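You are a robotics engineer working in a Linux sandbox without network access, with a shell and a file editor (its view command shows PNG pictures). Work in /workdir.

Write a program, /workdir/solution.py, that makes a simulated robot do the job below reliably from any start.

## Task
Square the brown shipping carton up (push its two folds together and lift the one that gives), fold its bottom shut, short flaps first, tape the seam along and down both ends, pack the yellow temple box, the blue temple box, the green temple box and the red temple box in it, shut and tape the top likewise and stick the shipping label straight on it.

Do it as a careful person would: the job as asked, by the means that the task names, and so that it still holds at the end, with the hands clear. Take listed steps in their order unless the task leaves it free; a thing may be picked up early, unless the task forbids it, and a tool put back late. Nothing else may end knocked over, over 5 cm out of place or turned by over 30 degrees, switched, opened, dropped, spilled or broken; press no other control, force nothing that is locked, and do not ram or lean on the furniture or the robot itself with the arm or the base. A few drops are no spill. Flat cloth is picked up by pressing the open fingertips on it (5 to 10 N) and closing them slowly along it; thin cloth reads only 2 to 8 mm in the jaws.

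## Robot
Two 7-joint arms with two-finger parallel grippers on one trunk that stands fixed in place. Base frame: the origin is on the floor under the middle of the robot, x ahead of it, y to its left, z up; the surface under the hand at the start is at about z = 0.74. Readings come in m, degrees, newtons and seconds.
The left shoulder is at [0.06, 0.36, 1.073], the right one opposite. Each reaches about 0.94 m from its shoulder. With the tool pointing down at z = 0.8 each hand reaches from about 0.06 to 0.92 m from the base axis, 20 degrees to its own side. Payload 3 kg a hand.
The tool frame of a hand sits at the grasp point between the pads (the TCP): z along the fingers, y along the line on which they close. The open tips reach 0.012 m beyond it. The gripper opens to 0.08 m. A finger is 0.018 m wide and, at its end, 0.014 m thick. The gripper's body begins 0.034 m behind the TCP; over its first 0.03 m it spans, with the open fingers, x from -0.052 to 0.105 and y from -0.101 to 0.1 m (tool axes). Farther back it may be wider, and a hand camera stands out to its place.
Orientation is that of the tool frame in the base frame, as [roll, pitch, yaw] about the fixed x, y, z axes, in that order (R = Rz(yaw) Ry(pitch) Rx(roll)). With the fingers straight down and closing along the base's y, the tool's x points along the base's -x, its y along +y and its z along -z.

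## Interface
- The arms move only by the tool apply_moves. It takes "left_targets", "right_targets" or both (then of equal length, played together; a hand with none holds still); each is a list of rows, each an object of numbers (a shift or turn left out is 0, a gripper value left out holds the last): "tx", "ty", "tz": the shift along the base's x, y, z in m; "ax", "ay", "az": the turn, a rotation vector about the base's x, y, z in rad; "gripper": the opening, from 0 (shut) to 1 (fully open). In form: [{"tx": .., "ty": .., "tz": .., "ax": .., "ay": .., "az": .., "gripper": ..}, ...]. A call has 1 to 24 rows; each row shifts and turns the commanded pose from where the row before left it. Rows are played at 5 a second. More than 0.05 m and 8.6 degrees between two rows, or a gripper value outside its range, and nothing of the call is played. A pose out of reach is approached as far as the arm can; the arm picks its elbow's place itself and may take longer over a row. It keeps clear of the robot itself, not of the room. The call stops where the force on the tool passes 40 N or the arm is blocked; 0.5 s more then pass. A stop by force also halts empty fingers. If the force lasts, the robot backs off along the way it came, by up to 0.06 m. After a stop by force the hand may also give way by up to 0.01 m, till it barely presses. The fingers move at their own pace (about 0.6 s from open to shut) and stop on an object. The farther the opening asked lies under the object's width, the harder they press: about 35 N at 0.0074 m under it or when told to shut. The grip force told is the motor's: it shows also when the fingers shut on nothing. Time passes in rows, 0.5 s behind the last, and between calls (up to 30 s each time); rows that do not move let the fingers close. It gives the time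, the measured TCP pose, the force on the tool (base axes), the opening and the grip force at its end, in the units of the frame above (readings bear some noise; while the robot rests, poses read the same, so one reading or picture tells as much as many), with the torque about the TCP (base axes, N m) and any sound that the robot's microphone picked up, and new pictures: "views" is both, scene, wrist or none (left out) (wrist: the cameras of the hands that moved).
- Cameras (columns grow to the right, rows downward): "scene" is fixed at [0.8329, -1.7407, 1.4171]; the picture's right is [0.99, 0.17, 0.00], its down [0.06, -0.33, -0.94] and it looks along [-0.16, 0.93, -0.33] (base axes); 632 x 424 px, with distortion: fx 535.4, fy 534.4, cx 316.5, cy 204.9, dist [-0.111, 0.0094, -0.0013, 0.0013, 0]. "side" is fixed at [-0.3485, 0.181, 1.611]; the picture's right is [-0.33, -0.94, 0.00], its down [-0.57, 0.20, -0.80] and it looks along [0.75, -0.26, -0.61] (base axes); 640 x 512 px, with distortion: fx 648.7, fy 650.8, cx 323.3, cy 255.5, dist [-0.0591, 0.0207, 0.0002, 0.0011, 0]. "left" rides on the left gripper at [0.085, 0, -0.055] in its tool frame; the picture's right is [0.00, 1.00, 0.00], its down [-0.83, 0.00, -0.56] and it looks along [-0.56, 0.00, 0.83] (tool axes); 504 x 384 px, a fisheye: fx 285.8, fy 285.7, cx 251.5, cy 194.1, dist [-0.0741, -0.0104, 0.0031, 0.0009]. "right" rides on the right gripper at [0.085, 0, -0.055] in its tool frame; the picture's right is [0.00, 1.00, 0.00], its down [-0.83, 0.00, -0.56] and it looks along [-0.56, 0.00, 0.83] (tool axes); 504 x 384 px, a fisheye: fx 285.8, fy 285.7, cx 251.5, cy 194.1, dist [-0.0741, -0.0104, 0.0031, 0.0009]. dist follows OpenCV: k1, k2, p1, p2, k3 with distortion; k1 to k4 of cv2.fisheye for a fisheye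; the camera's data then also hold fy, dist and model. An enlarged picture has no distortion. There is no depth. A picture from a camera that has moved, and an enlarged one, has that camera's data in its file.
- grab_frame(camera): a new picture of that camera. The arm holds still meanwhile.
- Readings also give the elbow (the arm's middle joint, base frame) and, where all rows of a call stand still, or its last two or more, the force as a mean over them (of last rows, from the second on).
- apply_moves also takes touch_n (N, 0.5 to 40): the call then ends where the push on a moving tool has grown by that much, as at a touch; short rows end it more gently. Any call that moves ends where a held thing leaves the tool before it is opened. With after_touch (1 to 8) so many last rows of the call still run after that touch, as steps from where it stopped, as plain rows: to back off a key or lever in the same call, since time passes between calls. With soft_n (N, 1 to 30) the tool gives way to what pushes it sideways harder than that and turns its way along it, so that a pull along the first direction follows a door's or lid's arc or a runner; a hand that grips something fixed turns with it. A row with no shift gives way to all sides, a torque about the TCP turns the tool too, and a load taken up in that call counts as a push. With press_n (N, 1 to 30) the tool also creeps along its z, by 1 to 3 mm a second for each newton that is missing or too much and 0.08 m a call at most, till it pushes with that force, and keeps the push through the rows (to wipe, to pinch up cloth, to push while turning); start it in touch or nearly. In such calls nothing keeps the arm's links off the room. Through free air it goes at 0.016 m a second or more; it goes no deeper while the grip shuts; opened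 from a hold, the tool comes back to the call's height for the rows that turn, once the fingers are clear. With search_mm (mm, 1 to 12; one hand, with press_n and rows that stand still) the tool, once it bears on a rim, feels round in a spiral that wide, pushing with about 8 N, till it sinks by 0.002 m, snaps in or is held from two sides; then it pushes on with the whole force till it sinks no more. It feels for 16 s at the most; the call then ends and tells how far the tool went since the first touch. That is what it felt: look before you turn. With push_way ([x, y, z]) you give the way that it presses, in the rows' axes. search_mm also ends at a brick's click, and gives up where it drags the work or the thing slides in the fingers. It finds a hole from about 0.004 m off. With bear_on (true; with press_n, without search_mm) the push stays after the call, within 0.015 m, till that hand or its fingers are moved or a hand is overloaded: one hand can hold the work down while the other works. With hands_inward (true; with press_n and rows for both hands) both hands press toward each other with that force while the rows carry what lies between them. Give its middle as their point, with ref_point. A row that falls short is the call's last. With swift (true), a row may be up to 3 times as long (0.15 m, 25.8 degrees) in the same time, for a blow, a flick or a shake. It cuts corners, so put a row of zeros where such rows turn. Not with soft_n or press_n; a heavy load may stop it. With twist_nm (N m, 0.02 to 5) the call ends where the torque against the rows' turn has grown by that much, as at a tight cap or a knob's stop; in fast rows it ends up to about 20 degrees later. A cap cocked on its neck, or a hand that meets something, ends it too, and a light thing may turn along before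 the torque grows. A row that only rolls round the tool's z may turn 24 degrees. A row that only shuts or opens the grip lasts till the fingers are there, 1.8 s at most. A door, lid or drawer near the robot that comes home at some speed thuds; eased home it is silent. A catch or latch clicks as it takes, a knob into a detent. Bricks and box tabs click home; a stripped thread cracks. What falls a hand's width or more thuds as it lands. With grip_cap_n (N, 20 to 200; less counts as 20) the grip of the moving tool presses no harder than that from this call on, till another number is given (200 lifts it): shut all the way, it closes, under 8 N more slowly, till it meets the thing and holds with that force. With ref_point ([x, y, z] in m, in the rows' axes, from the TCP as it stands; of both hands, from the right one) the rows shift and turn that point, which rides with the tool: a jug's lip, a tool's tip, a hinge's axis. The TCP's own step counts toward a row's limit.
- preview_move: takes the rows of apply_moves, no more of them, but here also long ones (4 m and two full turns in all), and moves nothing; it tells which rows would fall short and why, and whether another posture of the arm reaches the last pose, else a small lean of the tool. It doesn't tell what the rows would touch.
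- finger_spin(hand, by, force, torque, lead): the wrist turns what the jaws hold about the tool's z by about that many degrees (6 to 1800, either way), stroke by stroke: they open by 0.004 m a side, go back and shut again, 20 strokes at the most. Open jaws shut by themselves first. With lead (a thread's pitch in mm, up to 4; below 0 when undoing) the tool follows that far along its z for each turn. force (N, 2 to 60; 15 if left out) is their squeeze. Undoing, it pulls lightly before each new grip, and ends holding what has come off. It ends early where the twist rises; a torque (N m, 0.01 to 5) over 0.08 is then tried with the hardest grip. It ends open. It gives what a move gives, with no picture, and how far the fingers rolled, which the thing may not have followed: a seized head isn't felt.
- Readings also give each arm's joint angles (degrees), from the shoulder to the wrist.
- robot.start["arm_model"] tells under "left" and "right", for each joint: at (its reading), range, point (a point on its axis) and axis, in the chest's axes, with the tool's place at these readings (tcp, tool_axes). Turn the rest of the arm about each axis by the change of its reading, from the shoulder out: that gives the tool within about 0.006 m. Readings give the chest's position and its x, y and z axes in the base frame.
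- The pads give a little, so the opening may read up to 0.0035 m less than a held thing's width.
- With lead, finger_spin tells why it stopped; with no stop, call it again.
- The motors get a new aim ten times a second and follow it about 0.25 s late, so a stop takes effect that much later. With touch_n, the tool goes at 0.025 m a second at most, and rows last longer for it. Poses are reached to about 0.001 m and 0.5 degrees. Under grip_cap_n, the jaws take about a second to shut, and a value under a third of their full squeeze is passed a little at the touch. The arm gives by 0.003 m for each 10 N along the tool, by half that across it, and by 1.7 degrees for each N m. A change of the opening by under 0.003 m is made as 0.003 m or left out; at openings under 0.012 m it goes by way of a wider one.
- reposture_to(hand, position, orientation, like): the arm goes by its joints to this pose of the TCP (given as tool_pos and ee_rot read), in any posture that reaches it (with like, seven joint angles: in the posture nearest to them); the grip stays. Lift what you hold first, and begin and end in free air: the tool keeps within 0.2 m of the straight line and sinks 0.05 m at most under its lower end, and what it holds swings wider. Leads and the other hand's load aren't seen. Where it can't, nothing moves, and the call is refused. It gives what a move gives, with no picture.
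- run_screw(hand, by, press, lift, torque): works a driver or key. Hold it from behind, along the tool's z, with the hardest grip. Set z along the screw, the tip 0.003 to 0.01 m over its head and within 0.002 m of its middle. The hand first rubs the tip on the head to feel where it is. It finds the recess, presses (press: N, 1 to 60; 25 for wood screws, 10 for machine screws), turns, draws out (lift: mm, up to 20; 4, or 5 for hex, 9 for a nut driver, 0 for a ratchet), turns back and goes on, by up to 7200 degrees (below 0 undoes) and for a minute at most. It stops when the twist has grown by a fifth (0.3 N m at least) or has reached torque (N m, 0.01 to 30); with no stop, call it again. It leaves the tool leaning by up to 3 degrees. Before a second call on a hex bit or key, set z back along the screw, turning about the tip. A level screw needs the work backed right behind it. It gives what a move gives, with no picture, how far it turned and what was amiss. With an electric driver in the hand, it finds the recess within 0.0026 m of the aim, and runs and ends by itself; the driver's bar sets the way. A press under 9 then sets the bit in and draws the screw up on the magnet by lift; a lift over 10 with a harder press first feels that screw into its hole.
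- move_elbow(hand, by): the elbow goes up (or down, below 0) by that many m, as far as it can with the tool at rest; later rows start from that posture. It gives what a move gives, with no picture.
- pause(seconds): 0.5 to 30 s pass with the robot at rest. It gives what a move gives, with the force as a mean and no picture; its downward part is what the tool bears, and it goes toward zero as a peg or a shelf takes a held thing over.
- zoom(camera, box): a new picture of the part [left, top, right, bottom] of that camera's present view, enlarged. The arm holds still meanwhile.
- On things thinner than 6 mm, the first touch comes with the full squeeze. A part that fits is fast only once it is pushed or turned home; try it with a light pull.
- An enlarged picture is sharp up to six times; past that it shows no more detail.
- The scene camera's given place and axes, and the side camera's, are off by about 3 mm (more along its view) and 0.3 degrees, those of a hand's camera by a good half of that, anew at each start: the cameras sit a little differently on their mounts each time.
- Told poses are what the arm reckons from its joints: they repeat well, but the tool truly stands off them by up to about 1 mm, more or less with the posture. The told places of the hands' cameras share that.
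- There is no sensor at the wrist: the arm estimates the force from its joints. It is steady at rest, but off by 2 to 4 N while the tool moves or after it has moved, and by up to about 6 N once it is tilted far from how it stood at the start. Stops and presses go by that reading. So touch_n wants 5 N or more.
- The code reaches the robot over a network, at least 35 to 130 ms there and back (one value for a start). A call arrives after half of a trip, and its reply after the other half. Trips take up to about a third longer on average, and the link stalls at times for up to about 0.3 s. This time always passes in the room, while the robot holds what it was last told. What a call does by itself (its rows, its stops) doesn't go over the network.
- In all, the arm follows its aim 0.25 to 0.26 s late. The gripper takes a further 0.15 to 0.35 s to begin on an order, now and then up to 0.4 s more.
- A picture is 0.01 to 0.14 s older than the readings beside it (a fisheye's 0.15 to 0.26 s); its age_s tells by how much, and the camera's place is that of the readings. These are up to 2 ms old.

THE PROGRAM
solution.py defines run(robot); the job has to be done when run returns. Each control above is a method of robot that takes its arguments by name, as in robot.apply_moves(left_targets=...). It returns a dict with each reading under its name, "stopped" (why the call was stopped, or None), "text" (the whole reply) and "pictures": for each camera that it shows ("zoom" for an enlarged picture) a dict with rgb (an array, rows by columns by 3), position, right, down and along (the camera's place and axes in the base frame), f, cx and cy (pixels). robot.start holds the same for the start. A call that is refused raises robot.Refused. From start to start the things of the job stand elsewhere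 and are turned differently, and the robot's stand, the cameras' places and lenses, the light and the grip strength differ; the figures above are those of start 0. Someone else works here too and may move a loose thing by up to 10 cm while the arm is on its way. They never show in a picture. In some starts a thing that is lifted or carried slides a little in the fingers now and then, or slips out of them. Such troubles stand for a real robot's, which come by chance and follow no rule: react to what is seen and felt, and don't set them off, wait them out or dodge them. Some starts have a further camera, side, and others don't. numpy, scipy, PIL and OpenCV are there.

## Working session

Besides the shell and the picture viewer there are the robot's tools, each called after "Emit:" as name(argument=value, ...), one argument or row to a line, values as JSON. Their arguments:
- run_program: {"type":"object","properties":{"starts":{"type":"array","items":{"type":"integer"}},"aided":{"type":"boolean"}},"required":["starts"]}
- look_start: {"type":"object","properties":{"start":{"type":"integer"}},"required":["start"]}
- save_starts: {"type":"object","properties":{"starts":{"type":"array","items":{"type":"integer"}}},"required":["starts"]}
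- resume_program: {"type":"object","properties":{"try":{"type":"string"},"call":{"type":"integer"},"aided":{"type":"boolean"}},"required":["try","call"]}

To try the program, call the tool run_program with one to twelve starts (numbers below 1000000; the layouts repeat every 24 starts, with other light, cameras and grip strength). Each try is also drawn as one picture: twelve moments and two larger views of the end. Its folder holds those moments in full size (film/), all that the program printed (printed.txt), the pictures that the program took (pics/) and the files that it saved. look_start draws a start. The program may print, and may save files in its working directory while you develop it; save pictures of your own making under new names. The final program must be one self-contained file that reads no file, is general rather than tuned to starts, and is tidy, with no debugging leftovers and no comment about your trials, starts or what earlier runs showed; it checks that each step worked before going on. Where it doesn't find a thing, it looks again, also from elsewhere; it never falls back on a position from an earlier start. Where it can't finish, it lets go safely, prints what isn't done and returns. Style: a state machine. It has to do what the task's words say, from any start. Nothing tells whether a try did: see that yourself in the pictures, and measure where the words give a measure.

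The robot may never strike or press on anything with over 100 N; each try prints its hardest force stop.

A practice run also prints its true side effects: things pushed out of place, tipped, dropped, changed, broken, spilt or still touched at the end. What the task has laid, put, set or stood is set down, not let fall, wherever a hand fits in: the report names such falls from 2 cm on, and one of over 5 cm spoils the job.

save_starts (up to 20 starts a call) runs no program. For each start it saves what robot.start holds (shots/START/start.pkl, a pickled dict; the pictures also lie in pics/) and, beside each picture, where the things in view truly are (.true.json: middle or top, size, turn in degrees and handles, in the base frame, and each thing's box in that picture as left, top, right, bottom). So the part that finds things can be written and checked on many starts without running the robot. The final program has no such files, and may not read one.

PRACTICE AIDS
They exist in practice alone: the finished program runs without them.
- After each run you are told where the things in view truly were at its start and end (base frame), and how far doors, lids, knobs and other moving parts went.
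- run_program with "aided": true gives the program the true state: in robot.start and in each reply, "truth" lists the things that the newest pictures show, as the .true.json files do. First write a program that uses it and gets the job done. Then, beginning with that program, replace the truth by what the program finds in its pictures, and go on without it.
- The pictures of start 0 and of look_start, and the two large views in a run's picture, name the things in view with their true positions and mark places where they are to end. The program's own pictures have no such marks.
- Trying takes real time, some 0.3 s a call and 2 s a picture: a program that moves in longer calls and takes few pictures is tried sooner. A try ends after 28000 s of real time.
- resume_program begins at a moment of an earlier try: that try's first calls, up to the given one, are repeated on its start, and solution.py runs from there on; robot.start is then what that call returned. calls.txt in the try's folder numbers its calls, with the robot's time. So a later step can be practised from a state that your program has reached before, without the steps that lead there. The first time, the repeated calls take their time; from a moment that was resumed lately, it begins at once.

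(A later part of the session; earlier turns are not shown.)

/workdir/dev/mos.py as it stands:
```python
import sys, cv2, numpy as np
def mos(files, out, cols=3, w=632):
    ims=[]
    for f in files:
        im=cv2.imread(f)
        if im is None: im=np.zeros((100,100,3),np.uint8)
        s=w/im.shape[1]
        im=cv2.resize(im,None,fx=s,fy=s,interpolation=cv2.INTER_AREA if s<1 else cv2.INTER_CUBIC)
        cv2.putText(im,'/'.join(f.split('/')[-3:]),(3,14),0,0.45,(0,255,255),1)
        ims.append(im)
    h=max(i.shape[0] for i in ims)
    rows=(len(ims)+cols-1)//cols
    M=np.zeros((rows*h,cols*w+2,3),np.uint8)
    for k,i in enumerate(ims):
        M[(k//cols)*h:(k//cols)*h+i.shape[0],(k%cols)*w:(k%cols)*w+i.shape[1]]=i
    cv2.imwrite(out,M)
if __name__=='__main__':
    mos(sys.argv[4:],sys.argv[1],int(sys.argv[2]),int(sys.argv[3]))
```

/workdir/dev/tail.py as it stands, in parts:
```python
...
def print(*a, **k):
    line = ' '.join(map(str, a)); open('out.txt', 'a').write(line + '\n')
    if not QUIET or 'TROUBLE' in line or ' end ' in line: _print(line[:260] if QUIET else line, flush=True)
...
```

```bash
cd /workdir; cat src/60_tape.py
```

```text
    # ---- taping

    def see_gun(self):
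        """Find the lying tape gun, from further places if need be."""
        for yaw, pitch, distance in ((-5, 20, 0.36), (20, 15, 0.42), (-25, 25, 0.46)):
            view = looking_at(self.gun(GUN_MIDDLE), distance, aim(yaw, pitch))
            self.arms.fly(right=within_reach("right", view), jaws={"right": STROKE}, rest=1)
            found = find_gun(self.arms.shot("right"), self.gun(GUN_MIDDLE), 0.35)
            if found:
                self.gun = found
                return found
        raise Trouble("the tape gun can't be seen")

    def swing_gun(self, angle):
        """Turn the lying gun about its roll, with one finger at the end of its handle: the far
        finger of the open hand pulls (angle below 0), the shut fingers push."""
        arms, gun, pull = self.arms, self.gun, angle < 0
        farthest = gun if pull else gun.at(*GUN_PIVOT, rot(Z, angle), GUN_PIVOT)

        def touching(turn, yaw, gap=0.0):
            place = gun.at(*GUN_PIVOT, rot(Z, turn), GUN_PIVOT)(-0.046, (0.013 + gap) * np.sign(angle), 0.004)
            return Pose(place + rot(Z, yaw) @ Y * (STROKE / 2 if pull else FINGER), aim(yaw, 40))

        yaws = farthest.yaw - np.arange(20, 41, 4)
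        yaw = next((y for y in yaws if slack("right", touching(max(angle, 0), y, 0.007)) > 0.006), yaws[-1])
        start = touching(0, yaw, 0.007 if pull else 0.012)
        arms.fly(right=within_reach("right", start.moved(Z * 0.07)), jaws={"right": STROKE * pull}, rest=2)
        arms.move(right=start, step=0.015)
        arms.move(right=[touching(turn, yaw) for turn in np.linspace(0, angle, 6)], step=0.012)
        end = touching(angle, yaw, 0.008)
        arms.fly(right=[end, end.moved(Z * 0.07 - rot(Z, yaw) @ X * 0.02)], step=0.02)

    def find_gun_home(self):
        """Where someone has moved the gun to, it belongs from now on."""
        last = self.gun
        if np.linalg.norm(self.see_gun()(GUN_MIDDLE) - last(GUN_MIDDLE)) > 0.02 or self.gun_place is None:
            self.gun_home, self.gun_place = self.gun, None
        return "take_gun"

    def take_gun(self):
        """Swing the gun's handle into reach, grip it behind the roll and lift it."""
        arms = self.arms

        def can_take(gun, margin):
            return (slack("right", gun @ GUN_GRIP) > margin
                    and wrap(gun.yaw - bearing(gun.p - SHOULDER["right"])) < 48 - 400 * margin)

        if not can_take(self.gun, 0.003):
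            self.swing_gun(next((a for a in range(-6, -46, -2)
                                 if can_take(self.gun.at(*GUN_PIVOT, rot(Z, a), GUN_PIVOT), 0.012)), -45))
            require(can_take(self.see_gun(), 0.003), "the tape gun is out of reach")
        arms.reposture("right", (self.gun @ GUN_GRIP).moved(Z * 0.09), TAKING_GUN)
        gun = find_gun(arms.shot("right", BODY_ROW), self.gun(GUN_MIDDLE), 0.25)
        if gun is None or np.linalg.norm(gun.p - self.gun.p) > 0.015:
            return "find_gun_home"
        self.gun, self.gun_place, grip = gun, self.gun_place or gun, gun @ GUN_GRIP
        arms.move(right=[grip.moved(Z * 0.03), grip], jaws={"right": 0.05}, step=0.015)
        arms.grip(right=0)
        self.grip = GUN_GRIP
        arms.move(right=[grip.moved(Z * 0.02), grip.moved(Z * 0.1 - gun.R[:, 0] * 0.02)], step=0.015, rest=1)
        self.see_gun_in_hand()
        return "lay_gun_down" if self.taped else "bring_gun"

    def holds_gun(self):
        return self.grip is not None and 0.018 < self.arms.opening("right") < 0.032

    def see_gun_in_hand(self):
        """Measure how the gun sits in the jaws: it may slide and tilt between the pads. Shading
        feigns a small tilt, so only a large one is believed."""
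        require(self.holds_gun(), "the tape gun is not in the jaws")
        shot = self.arms.shot("right", BODY_ROW)
        shot.hiding.clear()
        ideal, pads = self.arms.pose("right") @ GUN_GRIP.inverse(), GUN_GRIP.p

        def seat(q):
            return ideal.at(*(pads + q[:3]), rot(Y, q[3]) @ rot(Z, q[4]), pads)

        view = View(shot, ideal(0.095, 0.015, 0.02), 0.07)
        found, score = fit([(view, view.evidence("red"))], lambda q: gun_red_shapes(seat(q)), np.zeros(5),
                           (0.007, 0.001, 0.003, 3, 1), pull=vec(0, 30, 30, 0, 30), rounds=30)
        require(score > 0.2, "the tape gun sits badly in the jaws")
        tilted = abs(found[3]) > 3.6
        self.grip = seat(found * (1, 0, tilted, tilted, 0)).inverse() @ self.arms.pose("right")

    def rolling(self, x, z, swing):
        """The right hand's pose for the gun's roller at x, z in the plane of the seam, with the
        gun's head swung to the right from straight down and the roller's axis along the end walls."""
        R = np.column_stack([vec(sin(swing), 0, -cos(swing)), vec(cos(swing), 0, sin(swing)), -Y])
        return self.carton.pose.at(x, 0, z, rot(Z, self.carton.shear - 90) @ R, ROLLER) @ self.grip

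    def carrying_gun(self):
        """Poses and postures from the gun's place to the carton's right end; the elbow swings over."""
        at = self.carton.pose.at
        return [(at(0.27, -0.04, 0.28, rot(Z, 100) @ GUN_GRIP.R), (30, 35, -55, 95, 70, 55, 95)),
                (at(0.24, -0.08, 0.33, rot(Z, 125) @ GUN_GRIP.R), (-15, 10, 0, 105, 35, 55, 85)),
                (at(0.24, -0.08, 0.33, rot(Z, 160) @ GUN_GRIP.R), (-65, 30, 60, 100, 0, 80, 70)),
                (self.rolling(0.16, 0.25, -60), (-80, 55, 80, 100, 25, 42, -30))]

    def carry_gun(self, pose, like):
        self.arms.reposture("right", pose, like)
        require(self.holds_gun(), "the tape gun has left the jaws")

    def bring_gun(self):
        for pose, like in self.carrying_gun():
            self.carry_gun(pose, like)
        return "tape_right_end"

    def on_seam(self, station, lift=0.0):
        """The hand's pose at a station of the tape's way: its length from the middle of the seam
        (to the right), how far the board there faces right from up, and the gun's swing."""
        length, facing, swing = station
        out = ROLLER_RADIUS + lift
        return self.rolling(np.clip(length, -END, END) + out * sin(facing),
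                            self.carton.top - max(abs(length) - END, 0) + out * cos(facing), swing)

    def held_back(self, station):
        """How far the roller stands off its aim, outward from the board."""
        arms, roller = self.arms, self.grip.local(ROLLER)
        outward = self.carton.pose.R @ vec(sin(station[1]), 0, cos(station[1]))
        return (arms.pose("right")(roller) - arms.target["right"](roller)) @ outward

    def bear_on(self, station):
        """Set the roller's aim so deep that the board holds the roller back by its bite."""
        for _ in range(8):
            missing = self.bite + self.idle - self.held_back(station)
            if abs(missing) < 0.0009:
                return
            self.depth += np.clip(missing, -0.004, 0.0028)
            self.arms.move(right=self.on_seam(station, -self.depth), step=0.002)
        raise Trouble("the roller finds no firm board")

    def set_roller(self, station, cant=0):
        """From just off the board, look how the gun sits and set the roller down, canted so far."""
        self.arms.move(right=self.on_seam(station, 0.007), step=0.01, rest=1)
        self.see_gun_in_hand()
        self.grip = Pose().at(*ROLLER, rot(Y, cant), ROLLER) @ self.grip
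        self.depth, self.idle, self.since_rip = 0.0, max(self.held_back(station), 0), [station]
        self.arms.move(right=[self.on_seam(station, 0.006), self.on_seam(station)], step=0.003)

    def lay_tape(self, *stations):
        """Roll on through the stations. The roll rips for each 2 cm that it pays out; where the
        tape snaps or stays silent, the roller starts again, otherwise canted, where it last ripped."""
        arms, ahead, cants = self.arms, [], [2, -2, 4, -4]
        for a, b in zip((self.since_rip[-1], *stations), stations):
            ahead += list(np.linspace(a, b, int(abs(b[0] - a[0]) / 0.017) + 2)[1:])
        while ahead:
            passed = self.since_rip
            self.bear_on(passed[-1])
            passed.append(ahead.pop(0))
            arms.move(right=self.on_seam(passed[-1], -self.depth), step=0.004, turn=4)
            heard = arms.listen()
            if ("snap" in heard and len(passed) > 2) or (abs(passed[-1][0] - passed[0][0]) > 0.04 and "rip" not in heard):
                require(cants, "the tape does not stick")
                arms.move(right=[self.on_seam(station, 0.007) for station in passed[::-1]], step=0.01)
                self.set_roller(passed[0], cants.pop(0))
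                ahead = passed[1:] + ahead
            elif "rip" in heard:
                self.since_rip = passed[-1:]

    def tape_right_end(self):
        """Start the strip low on the right wall and roll it up over the edge."""
        arms, first, last = self.arms, (END + 0.048, 90, -55), (END - 0.004, 0, -52)
        arms.move(right=[self.on_seam((END, 90, -60), 0.025), self.on_seam(first, 0.02)], step=0.02)
        self.bite = ROLLER_BITE
        self.set_roller(first)
        self.lay_tape((END + 0.03, 90, -64), (END + 0.002, 90, -64))
        arms.move(right=self.on_seam((END, 65, -62), -0.6 * self.depth - 0.001), step=0.003)
        self.depth, self.idle, self.since_rip = 0.0025, 0.0, [last]
        arms.move(right=[self.on_seam(station, -self.depth) for station in ((END, 35, -58), last)], step=0.003)
        return "tape_seam"

    def tape_seam(self):
        """Roll on to the left edge; the left hand lets go of the seam on the way."""
        arms = self.arms
        self.lay_tape((0.1, 0, -38))
        for station in ((0.075, 0, -27), (0.06, 0, -20), (0.045, 0, -12), (0.03, 0, -5), (0.015, 0, -3)):
            self.lay_tape(station)
            for _ in range(5):      # with the elbow low, the wrist turns over instead of bending back
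                turned, bent = arms.joints("right")[4:6]
                if ((turned > -70 and station[0] > 0.04) or bent < 9) and arms.now["right_elbow"][2] > 1.14:
                    arms.call("move_elbow", hand="right", by=-0.035)
        self.lay_tape((-0.01, 0, 0))
        require(arms.joints("right")[5] > -15, "the right wrist bends the wrong way")
        waiting = self.steadying(0.28, -0.12)
        arms.move(left=arms.target["left"].moved(Z * 0.04 - self.carton.pose.R[:, 0] * 0.02), step=0.015)
        arms.fly(left=waiting, jaws={"left": 0})
        arms.reposture("left", waiting, (35, 15, -5, 85, 35, 75, -155))
        self.lay_tape((0.01 - END, 0, 12))
        return "tape_left_end"

    def steadying(self, height, shift=0.0):
        """The left hand's shut fingers on the far flap, with the arm over the tape gun."""
        return self.carton.pose.at(shift - 0.053, 0.062, self.carton.top + height, aim(-50, 30) @ rot(Z, 70), TIP)

    def tape_left_end(self):
        """Steady the carton, roll the strip down the left wall and tear it off."""
        arms = self.arms
        swing, tail, self.bite = (79, 0.05, 0.0039) if self.carton.upright else (82, 0.062, 0.0034)
        first, low, last = [(-END - down, -90, swing) for down in (0.005, tail - 0.007, tail)]
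        arms.move(right=[self.on_seam((0.01 - END, 0, s), 0.009) for s in np.linspace(12, swing, 5)], step=0.02)
        arms.move(left=[self.steadying(0.07), self.steadying(0.012)], step=0.025)
        arms.move(left=self.steadying(-0.0065), step=0.004)
        arms.move(right=[self.on_seam((-END, facing, swing), 0.008) for facing in (-30, -60, -90)], step=0.006)
        self.set_roller(first)
        self.lay_tape(low)
        arms.move(right=self.on_seam(last, -self.depth), step=0.004, rest=1)
        arms.move(right=self.on_seam(last, 0.02), step=0.01)
        arms.move(left=self.steadying(0.04), step=0.015)
        arms.fly(left=self.steadying(0.28, -0.12))
        arms.move(right=[self.rolling(-0.17, self.carton.top + 0.01, 65), self.rolling(-0.16, self.carton.top + 0.09, 35)], step=0.02)
        require("snap" in arms.listen(), "the tape did not tear off")
        self.taped = True
        return "return_gun"

    def return_gun(self):
        """Carry the gun back from over the carton; the wrist turns back on the way."""
        arms, way = self.arms, self.carrying_gun()[::-1]
        if arms.joints("right")[4] < -50:
            arms.move(right=[self.rolling(0, self.carton.top + 0.08, 10), self.rolling(0.15, 0.25, 2)], step=0.03)
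            way.insert(0, (self.rolling(0.16, 0.25, -25), (-82, 62, 88, 110, -15, 22, -30)))
        start = min(range(len(way)), key=lambda i: np.abs(np.subtract(way[i][1], arms.joints("right"))).sum())
        for pose, like in way[start:]:
            self.carry_gun(pose, like)
        return "lay_gun_down"

    def lay_gun_down(self):
        """Lay the gun down where it was taken; if the seam is not taped yet, it is taken anew."""
        arms = self.arms
        self.see_gun_in_hand()
        down = self.gun_place @ self.grip
        self.carry_gun(down.moved(Z * 0.09), TAKING_GUN)
        arms.move(right=down.moved(Z * 0.02), step=0.015)
        arms.move(right=down, step=0.005, touch_n=12)
        arms.grip(right=0.05)
        self.gun, self.grip = self.gun_place, None
        arms.fly(right=down.moved(Z * 0.1))
        return "check_tape" if self.taped else "look_again_for_gun"

    def check_tape(self):
        """Look at the strip from both ends. One with gaps gets another over it."""
        arms, carton = self.arms, self.carton
        self.park("right")
        arms.fly(left=PARKED["left"])
        arms.fly(right=looking_at(carton.pose(END, 0, carton.top), 0.36, aim(carton.pose.yaw + 160, 20)),
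                 left=looking_at(carton.pose(0, 0, carton.top), 0.46, aim(self.table.yaw, 25)), rest=1)
        shots, self.strips = [arms.shot(hand) for hand in SHOULDER], self.strips + 1
        if bare_length(shots, self.see_carton(shots, flaps=SHUT)) < 0.015:
            self.done("tape its top" if carton.upright else "tape its bottom")
        elif self.strips < 3:
            self.taped = False
            return "look_again_for_gun"
        return "tidy_gun" if carton.upright else "turn_over"

    def tidy_gun(self):
        """Swing the gun's handle back to how it lay."""
        home = self.gun_home
        for _ in range(3):
            angle = wrap(home.yaw - self.see_gun().yaw)
            if abs(angle) < 12:
                break
            self.swing_gun(np.clip(angle - 4 * np.sign(angle), -35, 35))
        require(abs(angle) < 28 and np.linalg.norm(self.gun(GUN_MIDDLE) - home(GUN_MIDDLE)) < 0.045,
                "the tape gun is not back in its place")
        self.done("put the tape gun back")
        return "take_label"

    def recover_taping(self):
        """Take the roller off the carton. A gun that is still held is laid down and taken anew."""
        arms, carton = self.arms, self.carton
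        arms.settle("left", "right")
        if not self.holds_seam() and arms.pose("left").p[2] < carton.top + TABLE_Z + 0.2:
            arms.move(left=arms.target["left"].moved(Z * 0.04), step=0.015)
            arms.fly(left=self.steadying(0.28, -0.12))
        gun = arms.pose("right") @ (self.grip or GUN_GRIP).inverse()
        x, _, z = carton.pose.local(gun(ROLLER))
        aside = carton.pose.R[:, 0] * np.sign(x) * 0.015 * (z < carton.top)
        if self.holds_gun() and gun.R[2, 2] > 0.7 and gun.p[2] < TABLE_Z + 0.2:
            arms.fly(right=arms.target["right"].moved(Z * 0.03), step=0.015)
            return "lay_gun_down"
        arms.fly(right=[arms.target["right"].moved(aside + Z * rise) for rise in (0, max(carton.top + 0.06 - z, 0))], step=0.02)
        if self.holds_gun():
            return "return_gun"
        self.gun, self.grip = on_table(*gun(GUN_MIDDLE)[:2], self.gun.yaw, GUN_HEIGHT).at(*-GUN_MIDDLE), None
        return "look_again_for_gun"

    def look_again_for_gun(self):
        """After a mishap, measure the carton and the gun anew, and hold the seam shut again."""
        arms = self.arms
        self.park("right")
        if self.holds_seam():
            if not self.looks_shut() or self.misplaced():
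                return "recover_folding"
        else:
            self.park("left")
            if min(self.see_carton(spread=0.02, flaps=(8, 0, 8, 0), doubt=True).flaps) < 78 or self.misplaced():
                return "recover_folding"
            self.carton.flaps[:] = 90
            arms.fly(left=self.carton.pose.at(-0.2, 0, self.carton.crease + 0.15, aim(0, 45)), jaws={"left": 0.048})
            arms.move(left=self.holding_seam(0.03), step=0.025)
            arms.move(left=self.holding_seam(-0.008), step=0.007)
        self.see_gun()
        return "take_gun"
```

```bash
cd /workdir; sed -n '/^150 /,/^168 /p' runs/085_start141/log.txt | cut -c1-230; grep -n "gun\|inhand" runs/085_start141/out.txt | cut -c1-170 | head -20; echo; sed -n '/^195 /,$p' runs/085_start128/out.txt | cut -c1-200 | head -50; grep -A12 "turn_over" runs/085_start128/out.txt | head -14 | cut -c1-200
```

```text
150 apply_moves t=300.1 r[452 36 983] F[-2 6 -2] w21.9 q[-61 -19 120 140 -113 57 78]    | Kb90 Kt3 Fb90 Lb90 Lw88 Rb90  cart[-3 -2] 1.0
151 apply_moves t=301.6 r[453 36 967] F[-2 10 -1] w21.9 q[-62 -23 121 139 -113 56 81] rip   | Kb90 Kt2 Fb90 Lb90 Lw88 Rb90  cart[-3 -2] 1.0
152 apply_moves t=303.2 r[452 35 950] F[-0 6 -1] w21.9 q[-64 -27 123 138 -112 55 83]    | Kb90 Kt2 Fb90 Lb90 Lw88 Rb90  cart[-3 -2] 1.0
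153 apply_moves t=304.9 r[453 36 934] F[-4 6 -1] w21.9 q[-66 -29 126 138 -112 55 85] rip   | Kb90 Kt2 Fb90 Lb90 Lw88 Rb90  cart[-3 -2] 1.0
154 apply_moves t=306.1 r[453 36 927] F[-1 5 -3] w21.9 q[-66 -31 127 137 -111 54 86]    | Kb90 Kt2 Fb90 Lb90 Lw88 Rb90  cart[-3 -2] 1.0
155 apply_moves t=307.2 r[441 52 926] F[2 0 -1] w21.9 q[-65 -32 128 136 -108 55 84]    | Kb90 Kt2 Fb90 Lb90 Lw88 Rb90  cart[-3 -2] 1.0
156 apply_moves t=308.7 l[658 -137 979] F[2 -0 0] w0.0 q[34 42 0 74 34 57 -156]    | Kb90 Kt2 Fb90 Lb90 Lw88 Rb90  cart[-4 -2] 1.0
157 apply_moves t=310.8 l[587 -40 1219] F[2 -0 -1] w0.0 q[31 12 -2 86 30 76 -151]    | Kb90 Kt2 Fb90 Lb90 Lw88 Rb90  cart[-4 -2] 1.0
158 apply_moves t=314.6 r[494 -30 1193] F[-1 1 -3] w21.9 q[-74 44 125 140 -110 53 56] snap   | Kb90 Kt2 Fb90 Lb90 Lw88 Rb90  cart[-4 -2] 1.0
159 apply_moves t=318.5 r[736 -369 1180] F[1 -1 -1] w21.9 q[-80 77 100 114 -79 33 3]    | Kb90 Fb90 Lb90 Lw88 Rb90  cart[-4 -2] 1.0
160 reposture_to t=320.9 r[788 -445 1147] F[3 0 -1] w21.9 q[-76 62 86 101 -13 29 -30]    | Kb90 Fb90 Lb90 Lw88 Rb90  cart[-4 -2] 1.0
161 reposture_to t=322.9 r[827 -504 1058] F[2 0 4] w0.0 q[-64 66 69 78 22 51 -34] thud stopped (right hand): the held thing left the tool; the commanded pose is now the measured one  | Kb90 Fb90 Lb90 Lw88 Rb90  cart[-16 -2] 0.0
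162 apply_moves t=324.0 r[827 -504 1057] F[2 0 4] w0.0 q[-64 66 69 78 22 51 -34] thud, thud   | Kb90 Fb90 Lb90 Lw88 Rb90  cart[-16 -2] 0.0
163 reposture_to t=327.1 r[500 -500 1120] F[0 1 2] w0.0 q[-18 -17 0 130 0 67 -38]    | Kb90 Fb90 Lb90 Lw88 Rb90  cart[-16 -2] 0.0
164 reposture_to t=330.9 l[300 260 1140] F[2 2 -2] w0.0 q[23 -57 -0 154 0 82 -22]    | Kb90 Fb90 Lb90 Lw88 Rb90  cart[-16 -2] 0.0
165 apply_moves t=333.7 l[479 -64 1217] F[3 0 -1] w0.0 q[27 -8 17 114 4 49 -3] r[565 -273 1240] F[-0 1 2] w0.0 q[-6 -12 13 108 5 79 -28]    | Kb90 Fb90 Lb90 Lw88 Rb90  cart[-16 -2] 0.0
166 grab_frame t=None     | Kb90 Fb90 Lb90 Lw88 Rb90  cart[-16 -2] 0.0
167 grab_frame t=None     | Kb90 Fb90 Lb90 Lw88 Rb90  cart[-16 -2] 0.0
168 apply_moves t=338.1 l[470 -54 1255] F[2 -0 -3] w0.0 q[27 -11 17 112 5 54 -3] r[563 -275 1280] F[2 -2 1] w0.0 q[-6 -11 13 101 5 85 -28]    | Kb90 Fb90 Lb90 Lw88 Rb90  cart[-6 1] -0.8
14:86 find_gun_home t=185 real=250
15:  88 gun y54 moved[-4 1 0] slack-67 s0.53 
16:88 take_gun t=189 real=255
17:  94 gun y26 moved[-24 21 0] slack14 s0.58 
18:  100 inhand d[1 0 -0] piv-0.0 s0.54 w21.9 grip34 err h[1 0 -1] c[-0 -0 -0]
19:100 bring_gun t=211 real=284
22:  107 inhand d[1 0 0] piv0.0 s0.63 w21.9 grip34 err h[1 0 -0] c[-0 -1 -1]
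39:  147 inhand d[2 0 -0] piv0.0 s0.56 w21.9 grip34 err h[-0 1 0] c[0 -1 -1]
44:158 return_gun t=315 real=457
45:161 TROUBLE return_gun stopped (right hand): the held thing left the tool; the commanded pose is now the measured one ['return_gun:1308', 'carry_gun:1185']
48:162 look_again_for_gun t=324 real=471
56:189 find_gun_home t=384 real=540
57:195 TROUBLE find_gun_home the tape gun can't be seen ['find_gun_home:1121', 'sg:2012']
60:196 look_again_for_gun t=394 real=552
72:242 find_gun_home t=491 real=661
73:248 TROUBLE find_gun_home the tape gun can't be seen ['find_gun_home:1121', 'sg:2012']
76:249 look_again_for_gun t=501 real=674
88:294 find_gun_home t=600 real=780
89:295 TROUBLE find_gun_home a pose is out of reach ['find_gun_home:1121', 'sg:2012']
92:296 look_again_for_gun t=606 real=785

179 turn_over t=355 real=510
  184 see d[-1 1] y-52.4 sh87 fl[90 90 90 90] s0.83 err[-2 -0] -0.6 Kb90 Fb90 Lb90 Lw88 Rb90 
  199 see d[1 17] y-78.5 sh92 fl[1 1 1 1] s0.64 err[-8 49] 0.5 Kb90 Fb90 Lb90 Lw88 Rb90 
201 check_packing t=413 real=577
  203 see d[4 2] y-78.0 sh91 fl[1 1 1 2] s0.52
  203 inside  | true 
203 pick_box t=415 real=586
  205 boxes y[-0 1]-0 b[1 0]-0 g[0 -1]-0 r[1 -0]-0
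  207 boxes y[-1 0]-0 b[1 -0]-1 g[-1 -1]-0 r[-1 -1]-0
211 place_box t=432 real=608
  214 held c[5 -0 12] tilt7 s0.97 w42 true[5 -1 13]
  214 see d[0 0] y-78.0 sh91 fl[1 1 1 2] s0.40 err[-11 46] -0.0 Kb90 Fb90 Lb90 Lw88 Rb90 
214 TROUBLE place_box the standing carton is not where it was ['place_box:1630', 'see:1955']
```

```bash
cd /workdir; sed -n '/^184 /,/^201 /p' runs/085_start128/log.txt | cut -c1-200; echo; sed -n '/^183 /,/^200 /p' runs/085_start120/log.txt | cut -c1-230;  P=runs/085_start128; ls $P/pics | grep png | tail -22 | tr '\n' ' '; ls $P/fit_19* $P/fit_20*
```

```text
184 grab_frame t=None     | Kb90 Fb90 Lb90 Lw88 Rb90  cart[-7 1] -0.6
185 apply_moves t=369.1 l[474 -99 1065] F[1 -0 1] w0.0 q[10 13 43 108 -21 59 70]    | Kb90 Kt2 Fb90 Lb90 Lw88 Rb90  cart[-6 -0] -0.6
186 apply_moves t=371.5 l[474 -98 1065] F[0 -0 1] w79.6 q[10 13 43 108 -21 59 70] r[746 -441 1064] F[-1 -0 -0] w0.0 q[-12 28 3 79 8 76 -109]    | Kb90 Kt2 Fb90 Lb90 Lw88 Rb90  cart[-6 -0] -0.6
187 reposture_to t=373.6 r[717 -402 982] F[1 1 -2] w0.0 q[-47 47 40 84 30 80 -164]    | Kb90 Kt2 Fb90 Lb90 Lw88 Rb90  cart[-6 -0] -0.6
188 reposture_to t=376.9 l[503 -139 985] F[0 1 0] w79.6 q[54 20 3 115 86 -4 96]    | Kb90 Kt2 Fb90 Lb90 Lw88 Rb90  cart[-6 -0] -0.6
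189 apply_moves t=378.7 l[515 -153 865] F[1 1 2] w79.6 q[66 38 -13 101 131 5 56] r[706 -386 862] F[1 0 -2] w0.0 q[-45 55 38 88 27 71 -171]    | Kb90 Kt2 Fb90 Lb90 Lw88 Rb90  cart[-6 -0] -0.6
190 apply_moves t=380.1 l[521 -163 865] F[-3 6 2] w79.8 q[64 39 -10 99 127 3 59] r[699 -379 863] F[6 -4 -3] w0.0 q[-46 54 38 91 28 70 -171]    | Kb90 Fb90 Lb90 Lw88 Rb90  cart[-2 -0] -0.6
191 apply_moves t=380.9 l[521 -163 865] F[-5 7 2] w79.8 q[63 39 -10 99 127 4 60] r[698 -379 863] F[7 -6 -3] w0.0 q[-46 54 38 91 28 69 -171]    | Kb90 Fb90 Lb90 Lw88 Rb90  cart[-3 -1] -0.6
192 apply_moves t=386.3 l[580 -142 986] F[1 6 2] w79.6 q[32 26 11 107 125 29 -20] r[616 -416 944] F[1 -5 -5] w0.0 q[-70 28 51 126 64 56 -178]    | Kb90 Fb90 Lb90 Lw88 Rb90  cart[-54 4] -34.6
193 apply_moves t=391.7 l[584 -143 985] F[0 6 1] w79.8 q[36 29 -0 105 105 54 -101] r[616 -416 944] F[2 -4 -4] w0.0 q[-70 28 51 126 64 56 -178]    | Kb90 Fb90 Lb90 Lw88 Rb90  cart[-40 18] -28.6
194 apply_moves t=396.6 l[645 -209 835] F[0 4 -0] w79.6 q[49 57 -9 75 80 30 -98] r[707 -479 835] F[1 -3 1] w0.0 q[-54 52 37 98 42 53 -173]    | Kb90 Fb90 Lb90 Lt2 Lw88 Rb90  cart[85 76] -25.6
195 apply_moves t=399.2 l[641 -189 836] F[1 1 -0] w79.6 q[48 54 -7 80 82 29 -103] r[711 -498 834] F[1 1 -2] w0.0 q[-54 54 36 95 41 55 -172]    | Kb90 Fb90 Lb90 Lw88 Rb90  cart[85 76] -25.6
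196 apply_moves t=400.9 l[635 -165 996] F[2 1 0] w79.6 q[51 34 -13 91 70 35 -90] r[716 -522 994] F[1 -0 -1] w0.0 q[-59 39 39 94 41 66 -162]    | Kb90 Fb90 Lb90 Lw88 Rb90  cart[85 76] -25.6
197 apply_moves t=404.6 l[512 -185 1134] F[0 1 1] w79.6 q[91 19 -45 99 16 43 -4] r[600 -394 1156] F[0 -1 -2] w0.0 q[-50 -9 43 114 10 69 -46]    | Kb90 Fb90 Lb90 Lw88 Rb90  cart[-3 65] 0.7
198 grab_frame t=None     | Kb90 Lb90 Lw88 Rb90  cart[-3 65] 0.7
199 grab_frame t=None     | Kb90 Fb90 Lb90 Lw88 Rb90  cart[-3 65] 0.7
200 reposture_to t=410.9 l[300 260 1140] F[0 0 1] w79.6 q[23 -57 0 154 0 83 -22]    | Kb90 Fb90 Lb90 Lw88 Rb90  cart[-5 49] 0.5
201 reposture_to t=412.9 r[499 -500 1120] F[-0 -0 -1] w0.0 q[-18 -17 0 130 -0 67 -38]    | Kb90 Fb90 Lb90 Lw88 Rb90  

183 apply_moves t=358.9 l[461 -92 1064] F[2 0 -0] w0.0 q[6 10 47 112 -20 58 69]    | Kb90 Kt2 Fb90 Lb90 Lw88 Rb90  cart[-3 1] -0.2
184 apply_moves t=362.0 l[461 -92 1065] F[2 0 0] w80.0 q[6 10 47 111 -19 58 69] r[734 -436 1064] F[1 -1 -1] w0.0 q[-12 26 4 84 8 74 -108]    | Kb90 Kt2 Fb90 Lb90 Lw88 Rb90  cart[-3 1] -0.2
185 reposture_to t=364.9 r[703 -396 983] F[-1 -3 -2] w0.0 q[-46 42 37 89 34 80 -166]    | Kb90 Kt2 Fb90 Lb90 Lw88 Rb90  cart[-3 1] -0.2
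186 reposture_to t=368.4 l[492 -133 984] F[-0 -2 1] w80.0 q[51 19 7 115 97 -5 85]    | Kb90 Kt2 Fb90 Lb90 Lw88 Rb90  cart[-3 1] -0.2
187 apply_moves t=370.1 l[503 -148 865] F[1 -1 1] w80.0 q[67 36 -14 104 135 6 52] r[693 -382 862] F[-1 -3 -2] w0.0 q[-44 52 34 92 31 71 -173]    | Kb90 Kt2 Fb90 Lb90 Lw88 Rb90  cart[-3 1] -0.2
188 apply_moves t=371.5 l[510 -157 865] F[-2 4 2] w80.0 q[65 37 -12 101 132 5 55] r[685 -374 863] F[5 -8 -2] w0.0 q[-44 50 35 95 32 69 -174]    | Kb90 Fb90 Lb90 Lw88 Rb90  cart[-2 0] -0.2
189 apply_moves t=372.2 l[510 -157 865] F[-4 4 2] w80.0 q[65 37 -11 101 131 5 55] r[685 -375 863] F[6 -8 -2] w0.0 q[-44 50 35 95 32 69 -174]    | Kb90 Fb90 Lb90 Lw88 Rb90  cart[-2 0] -0.2
190 apply_moves t=373.0 l[510 -158 865] F[-4 5 2] w80.0 q[65 37 -11 101 131 5 55] r[686 -374 863] F[9 -10 -2] w0.0 q[-44 50 35 95 32 69 -174]    | Kb90 Fb90 Lb90 Lw88 Rb90  cart[-1 1] -0.2
191 apply_moves t=378.4 l[578 -144 986] F[-1 4 3] w80.0 q[35 25 8 107 125 30 -18] r[613 -418 944] F[1 -10 -4] w0.0 q[-65 26 44 126 67 59 -179]    | Kb90 Fb90 Lb90 Lw88 Rb90  cart[-41 13] -34.2
192 apply_moves t=383.8 l[582 -146 984] F[-1 3 3] w80.0 q[41 29 -6 106 107 54 -101] r[614 -417 944] F[-1 -10 -4] w0.0 q[-65 26 44 126 67 59 -179]    | Kb90 Fb90 Lb90 Lw88 Rb90  cart[17 -50] -34.2
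193 apply_moves t=388.1 l[601 -168 835] F[0 5 2] w80.0 q[51 47 -9 91 91 28 -111] r[662 -439 834] F[0 -11 -3] w0.0 q[-53 44 36 111 51 50 -181]    | Kb90 Fb90 Lb90 Lw88 Rb90  cart[86 -4] -27.2
194 apply_moves t=389.7 l[601 -168 826] F[1 -3 2] w80.0 q[50 48 -8 91 92 28 -112] r[664 -440 823] F[-1 -4 -3] w0.0 q[-53 46 35 110 51 49 -181]  stopped in row 6 (left hand): the force on the tool passed its limit at 40 N (the read
195 apply_moves t=390.7 l[600 -168 817] F[-0 -4 2] w80.0 q[50 49 -8 90 93 28 -114] r[663 -440 815] F[-0 -4 -1] w0.0 q[-53 47 35 110 51 49 -182]    | Kb90 Fb90 Lb90 Lw88 Rb90  cart[91 2] -28.2
196 apply_moves t=391.7 l[596 -148 817] F[-1 -2 2] w80.0 q[49 46 -7 94 95 28 -117] r[668 -459 816] F[-0 -5 -2] w0.0 q[-53 48 34 107 49 51 -181]    | Kb90 Fb90 Lb90 Lw88 Rb90  cart[91 2] -28.2
197 apply_moves t=395.4 l[590 -127 1100] F[1 -3 2] w80.0 q[54 17 -16 104 60 36 -81] r[659 -484 1093] F[-0 -4 -3] w0.0 q[-63 18 40 107 52 73 -162]    | Kb90 Fb90 Lb90 Lw88 Rb90  cart[91 2] -28.2
198 reposture_to t=398.3 l[300 260 1140] F[0 0 1] w80.0 q[23 -57 -0 154 0 82 -22]    | Kb90 Fb90 Lb90 Lw88 Rb90  cart[91 2] -28.2
199 reposture_to t=401.9 r[500 -500 1120] F[0 -1 -1] w0.0 q[-18 -17 0 130 0 67 -38]    | Kb90 Fb90 Lb90 Lw88 Rb90  cart[91 2] -28.2
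200 apply_moves t=404.7 l[434 -109 1134] F[2 -1 0] w80.0 q[26 -5 26 123 -1 37 8] r[523 -318 1156] F[0 -1 0] w0.0 q[-7 -20 10 128 6 68 -35]    | Kb90 Fb90 Lb90 Lw88 Rb90  cart[91 2] -28.2
124_right.png 132_right.png 182_right.png 203_right.png 213_left.png 214_right.png 216_left.png 218_left.png 219_right.png 235_left.png 236_right.png 241_right.png 243_right.png 245_right.png 253_right.png 262_right.png 264_right.png 267_right.png 274_right.png 276_right.png 279_right.png 286_right.png runs/085_start128/fit_199_041.jpg
runs/085_start128/fit_203_042.jpg
runs/085_start128/fit_205_043.jpg
runs/085_start128/fit_205_044.jpg
runs/085_start128/fit_205_045.jpg
runs/085_start128/fit_205_046.jpg
runs/085_start128/fit_205_047.jpg
runs/085_start128/fit_205_048.jpg
runs/085_start128/fit_205_049.jpg
runs/085_start128/fit_205_050.jpg
runs/085_start128/fit_205_051.jpg
runs/085_start128/fit_205_052.jpg
runs/085_start128/fit_207_053.jpg
runs/085_start128/fit_207_054.jpg
runs/085_start128/fit_207_055.jpg
runs/085_start128/fit_207_056.jpg
runs/085_start128/fit_207_057.jpg
runs/085_start128/fit_207_058.jpg
runs/085_start128/fit_207_059.jpg
runs/085_start128/fit_207_060.jpg
runs/085_start128/fit_207_061.jpg
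runs/085_start128/fit_207_062.jpg
```

```bash
cd /workdir; P=runs/085_start128; ls $P/film runs/085_start141/film | tr '\n' ' '; python3 dev/mos.py /tmp/m.png 3 560 $P/pics/235_left.png $P/pics/236_right.png $P/pics/241_right.png $P/fit_199_041.jpg $P/fit_203_042.jpg runs/085_start120/pics/$(ls runs/085_start120/pics | grep right.png | awk -F_ '$1>225' | head -1)
```

```text
runs/085_start128/film: 00_0s.png 01_33s.png 02_61s.png 03_89s.png 04_115s.png 05_151s.png 06_179s.png 07_223s.png 08_279s.png 09_351s.png 10_437s.png 11_514s.png  runs/085_start141/film: 00_0s.png 01_34s.png 02_60s.png 03_95s.png 04_120s.png 05_153s.png 06_192s.png 07_241s.png 08_305s.png 09_403s.png 10_503s.png 11_622s.png 
```

View /tmp/m.png

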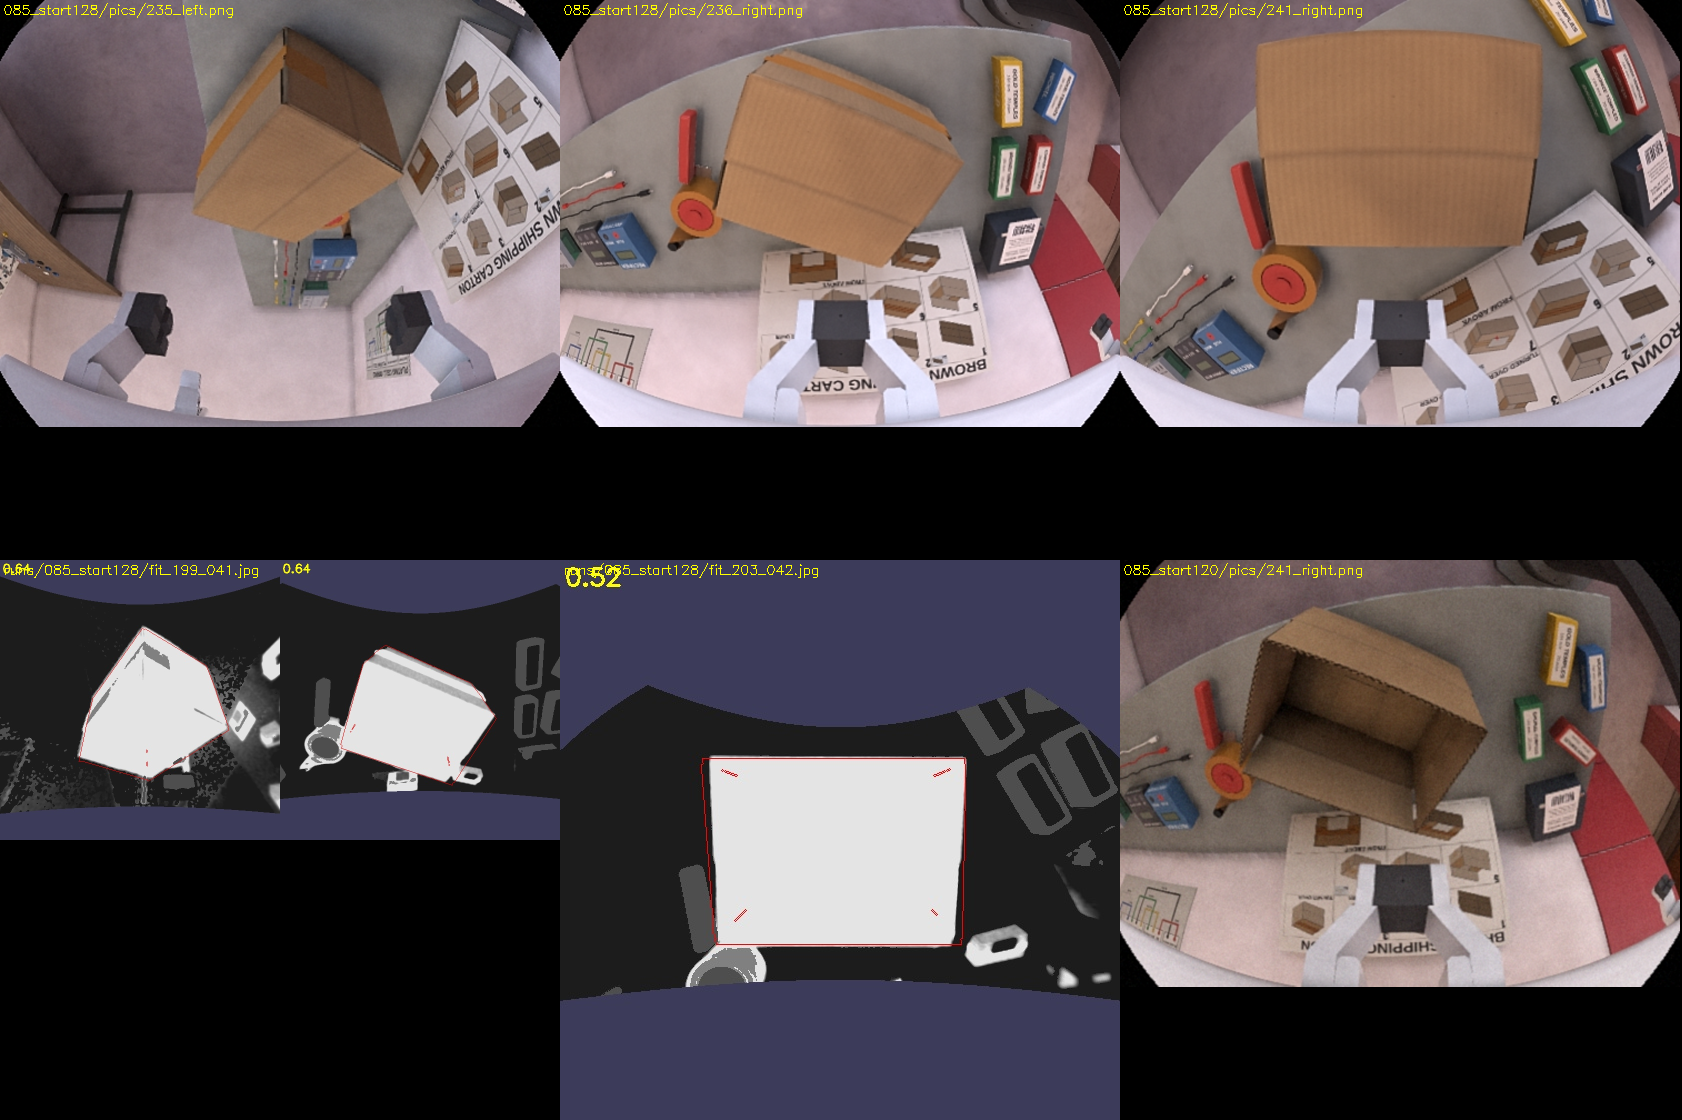

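```bash
cd /workdir; diff hist/src_081/70_pack.py hist/src_083/70_pack.py | head -90; cat > dev/to.py <<'EOF'
import glob,re,sys,numpy as np
for run in sorted(sum([glob.glob(a) for a in sys.argv[1:]],[])):
    try: out=open(run+'/out.txt').read(); L=open(run+'/log.txt').read().splitlines()
    except: continue
    m=re.search(r'^(\d+) turn_over',out,re.M)
    if not m: continue
    n=int(m[1]); o=[]; seen=False
    for l in L:
        k=int(l.split()[0])
        if k<n+7 or k>n+22: continue
        if 'grab' in l and o: break
        f=re.findall(r'([lr])\[([-\d ]+)\] F\[([-\d ]+)\]',l)
        if len(f)<2: continue
        p=[np.array(x[1].split(),float) for x in f]; F=[np.array(x[2].split(),float) for x in f]; a=p[1]-p[0]; d=np.linalg.norm(a); a/=d
        c=re.search(r'cart\[(.*)\] (\S+)',l)
        if d<310: o.append(f"{(F[1]-F[0])@a/2:.0f}"+(f"({c[1]} {c[2]})" if p[0][2]>930 and c else '')+('!' if 'stopped' in l else ''))
    sh=re.search(r'turn_over.*\n.*see d\S+ \S+ y(\S+) sh(\d+)',out)
    print(run[5:],sh[1],sh[2],' '.join(o))
EOF
python3 dev/to.py 'runs/079*' 'runs/08[0-5]*'
```

```text
11,13c11,17
<     def approach_ends(self, left, right, posture):
<         """Bring both hands into their postures for clamping, high over the carton's ends."""
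<         arms, along = self.arms, self.carton.pose.R[:, 0]
---
>     def clamp(self, axis, turn, tilt):
>         """Bring both hands into their postures over the carton's ends, and close in on the end
>         walls. It gives the gap at which the hands hold firmly."""
>         arms, along, upright = self.arms, axis.R[:, 0], self.carton.upright
>         left, right = self.clamping(axis.moved(Z * (0.17 if upright else 0.12)), turn, tilt, 0.045 if upright else 0.03)
>         if not upright:
>             arms.fly(left=Pose(left.p + Z * 0.08 - along * 0.05, aim(axis.yaw + 60, 10)))
15c19
<                  right=Pose(right.p + Z * 0.08 + along * 0.05, aim(bearing(along) + 150, 10)))
---
>                  right=Pose(right.p + Z * 0.08 + along * 0.05, aim(axis.yaw + 150, 10)))
17,21c21
<         arms.reposture("left", left, posture)
< 
<     def clamp(self, axis, turn, tilt):
<         """Close in on the end walls from above. It gives the gap at which the hands hold firmly."""
<         arms = self.arms
---
>         arms.reposture("left", left, (45, 35, -10, 100, 70, 35, -100) if upright else (45, 18, 0, 118, 88, 8, 85))
28c28
<             if (arms.force("right") - arms.force("left") - free) @ axis.R[:, 0] > 17:
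---
>             if (arms.force("right") - arms.force("left") - free) @ along > 17:
43,45c43,45
<     def unclamp(self, axis, gap):
<         """Set the upright carton down and draw the hands back."""
<         path = [self.clamping(axis.moved(Z * z), 180, -44, g) for z, g in ((-0.001, gap), (-0.001, 0.004), (0.01, 0.02))]
---
>     def unclamp(self, axis, turn, tilt, gap):
>         """Set the carton down and draw the hands back."""
>         path = [self.clamping(axis.moved(Z * z), turn, tilt, g) for z, g in ((-0.001, gap), (-0.001, 0.004), (0.01, 0.02))]
49c49
<         left, right = self.clamping(axis.moved(Z * 0.17), 180, -44, 0.045)
---
>         left, right = self.clamping(axis.moved(Z * 0.17), turn, tilt, 0.045)
68c68
<         arms, carton, goal = self.arms, self.see_carton(flaps=SHUT), self.packing_pose()
---
>         carton, goal = self.see_carton(flaps=SHUT), self.packing_pose()
71,73d70
<         left, right = self.clamping(first.moved(Z * 0.12), 0, 45, 0.03)
<         arms.fly(left=Pose(left.p + Z * 0.08 - first.R[:, 0] * 0.05, aim(first.yaw + 60, 10)))
<         self.approach_ends(left, right, (45, 18, 0, 118, 88, 8, 85))
78c75
<         self.unclamp(last, gap)
---
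>         self.unclamp(last, 180, -44, gap)
313,321c310,317
<         """Slide the packed carton between both hands to where they can fold and tape it."""
<         arms, carton = self.arms, self.see_carton(flaps=UNBENT)
<         first, last = carton.pose.at(0, 0, AXIS), self.work_pose().at(0, 0, AXIS)
<         left, right = self.clamping(first.moved(Z * 0.17), 180, -44, 0.045)
<         self.approach_ends(left, right, (45, 35, -10, 100, 70, 35, -100))
<         gap = self.clamp(first, 180, -44)
<         self.carry(gap, (first, 180, -44), (last, 180, -44))
<         self.unclamp(last, gap)
<         self.carton = Carton(last.moved(-Z * AXIS), True, carton.shear, carton.flaps)
---
>         """Carry the carton between both hands to where they can fold and tape it."""
>         carton, goal = self.see_carton(flaps=UNBENT), self.work_pose()
>         height, lift, *hold = (AXIS, 0, 180, -44) if carton.upright else (carton.top - AXIS, 0.01, 0, 45)
>         first, last = carton.pose.at(0, 0, height), goal.at(0, 0, height)
>         gap = self.clamp(first, *hold)
>         self.carry(gap, *[(axis, *hold) for axis in (first, first.moved(Z * lift), last.moved(Z * lift))])
>         self.unclamp(last, *hold, gap)
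>         self.carton = Carton(goal, carton.upright, carton.shear, carton.flaps)
079_start3 -55.4 88 1 4 7 9 9 8(-27 11 -31.6) 8(31 -47 -32.6) 7 1(-1 6 -0.6)
079_start4 -54.8 88 0 3 4 7 9 11 8(-23 5 -32.2) 8(35 -53 -33.2) 8 2(-0 8 -2.0)
079_start5 -51.3 87 -1 3 5 7 8 8(-31 13 -34.7) 6(30 -50 -35.7) 6 -0(-1 7 -1.8)
079_start7 -53.6 87 -0 3 5 7 8 8(-35 7 -33.4) 6(22 -54 -33.4) 6 -1(-1 7 -2.4)
079_start8 -52.6 87 1 4 6 8 10 7(-59 4 -34.4) 6(2 -58 -35.4) 5 -0(-1 8 -1.8)
080_start35 -52.9 88 -1 5 6 9 5(-32 21 -34.1) 4(27 -42 -34.1) 4 -0(-0 5 -1.3)
080_start36 -54.2 87 1 4 6 8 10 7(-32 19 -32.8) 8(26 -42 -32.8) 6 -0(-1 5 -0.9)
080_start37 -52.5 87 1 3 7 8 11 10(-43 8 -34.5) 9(18 -55 -34.5) 6 1(-2 6 -1.2)
080_start44 -55.8 88 0 5 5 8 10 9(-24 15 -31.2) 8(30 -46 -31.2) 7 -1(-1 6 -1.2)
080_start46 -54.9 88 -1 3 4 6 8 7(-27 20 -30.1) 4(31 -39 -31.1) 6 1(-1 2 -0.8)
080_start47 -56.0 87 -2 1 3 4 8 6(-34 16 -30.0) 4(23 -39 -30.0) 4 0(-1 6 -0.7)
081_start25 -54.0 88 0 4 6 8 10 8(-65 5 -33.0) 6(-10 -58 -33.0) 6 -0(-1 6 -1.3)
081_start60 -53.2 87 1 5 6 7 10 7(-26 15 -33.8) 6(31 -51 -34.8) 6 -1(-2 2 -0.9)
081_start68 -46.1 87 1 7 8 10 8(-37 22 -40.9) 6(27 -54 -41.9) 6 -1(-0 9 -2.0)
081_start70 -54.1 87 1 6 7 8 10 9(-37 7 -31.9) 7(20 -52 -32.9) 7 1(0 7 -1.8)
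081_start71 -51.7 87 1 4 6 8 9 7(-33 7 -35.3) 6(28 -55 -35.3) 5 -1(1 8 -1.2)
085_start120 -52.8 88 0 7 8 10 8(-41 13 -34.2) 7(17 -50 -34.2) 8 0! 0
085_start122 -54.7 88 2 5 7 8 9 13 9(-21 4 -32.3) 8(39 -53 -33.3) 9 1(-0 5 -0.7)
085_start123 -54.4 88 -0 3 6 7 8 9 8(-23 15 -31.6) 8(36 -46 -32.6) 7 0(-0 4 -2.0)
085_start124 -52.9 87 -1 4 6 8 6(-38 10 -34.1) 5(20 -53 -34.1) 4 -2(-2 8 -1.4)
085_start125 -53.5 88 3 4 7 8 10 13 9(-31 26 -31.5) 9(28 -36 -32.5) 9 -0(-1 2 -1.0)
085_start127 -54.3 87 -1 2 4 6 7 9 7(-30 5 -31.7) 7(31 -53 -33.7) 5 0(-1 4 -1.9)
085_start128 -52.4 87 0 7 9 6(-54 4 -34.6) 5(-40 18 -28.6) 4 1(-3 65 0.7)
085_start129 -51.9 87 -1 4 5 8 6(-28 8 -35.1) 4(34 -55 -35.1) 4 1(-2 9 -1.4)
085_start133 -54.9 88 -0 5 6 8 10 9(-36 10 -32.1) 7(22 -49 -32.1) 7 1(-1 6 -1.2)
085_start139 -53.8 87 -2 -1 1 3 5 7 4(-34 10 -32.2) 2(25 -48 -33.2) 4 -2(-1 8 -2.2)
085_start143 -53.6 88 0 6 5 7 10 9(-30 10 -33.4) 7(29 -48 -33.4) 8 1(-1 10 -1.5)
```

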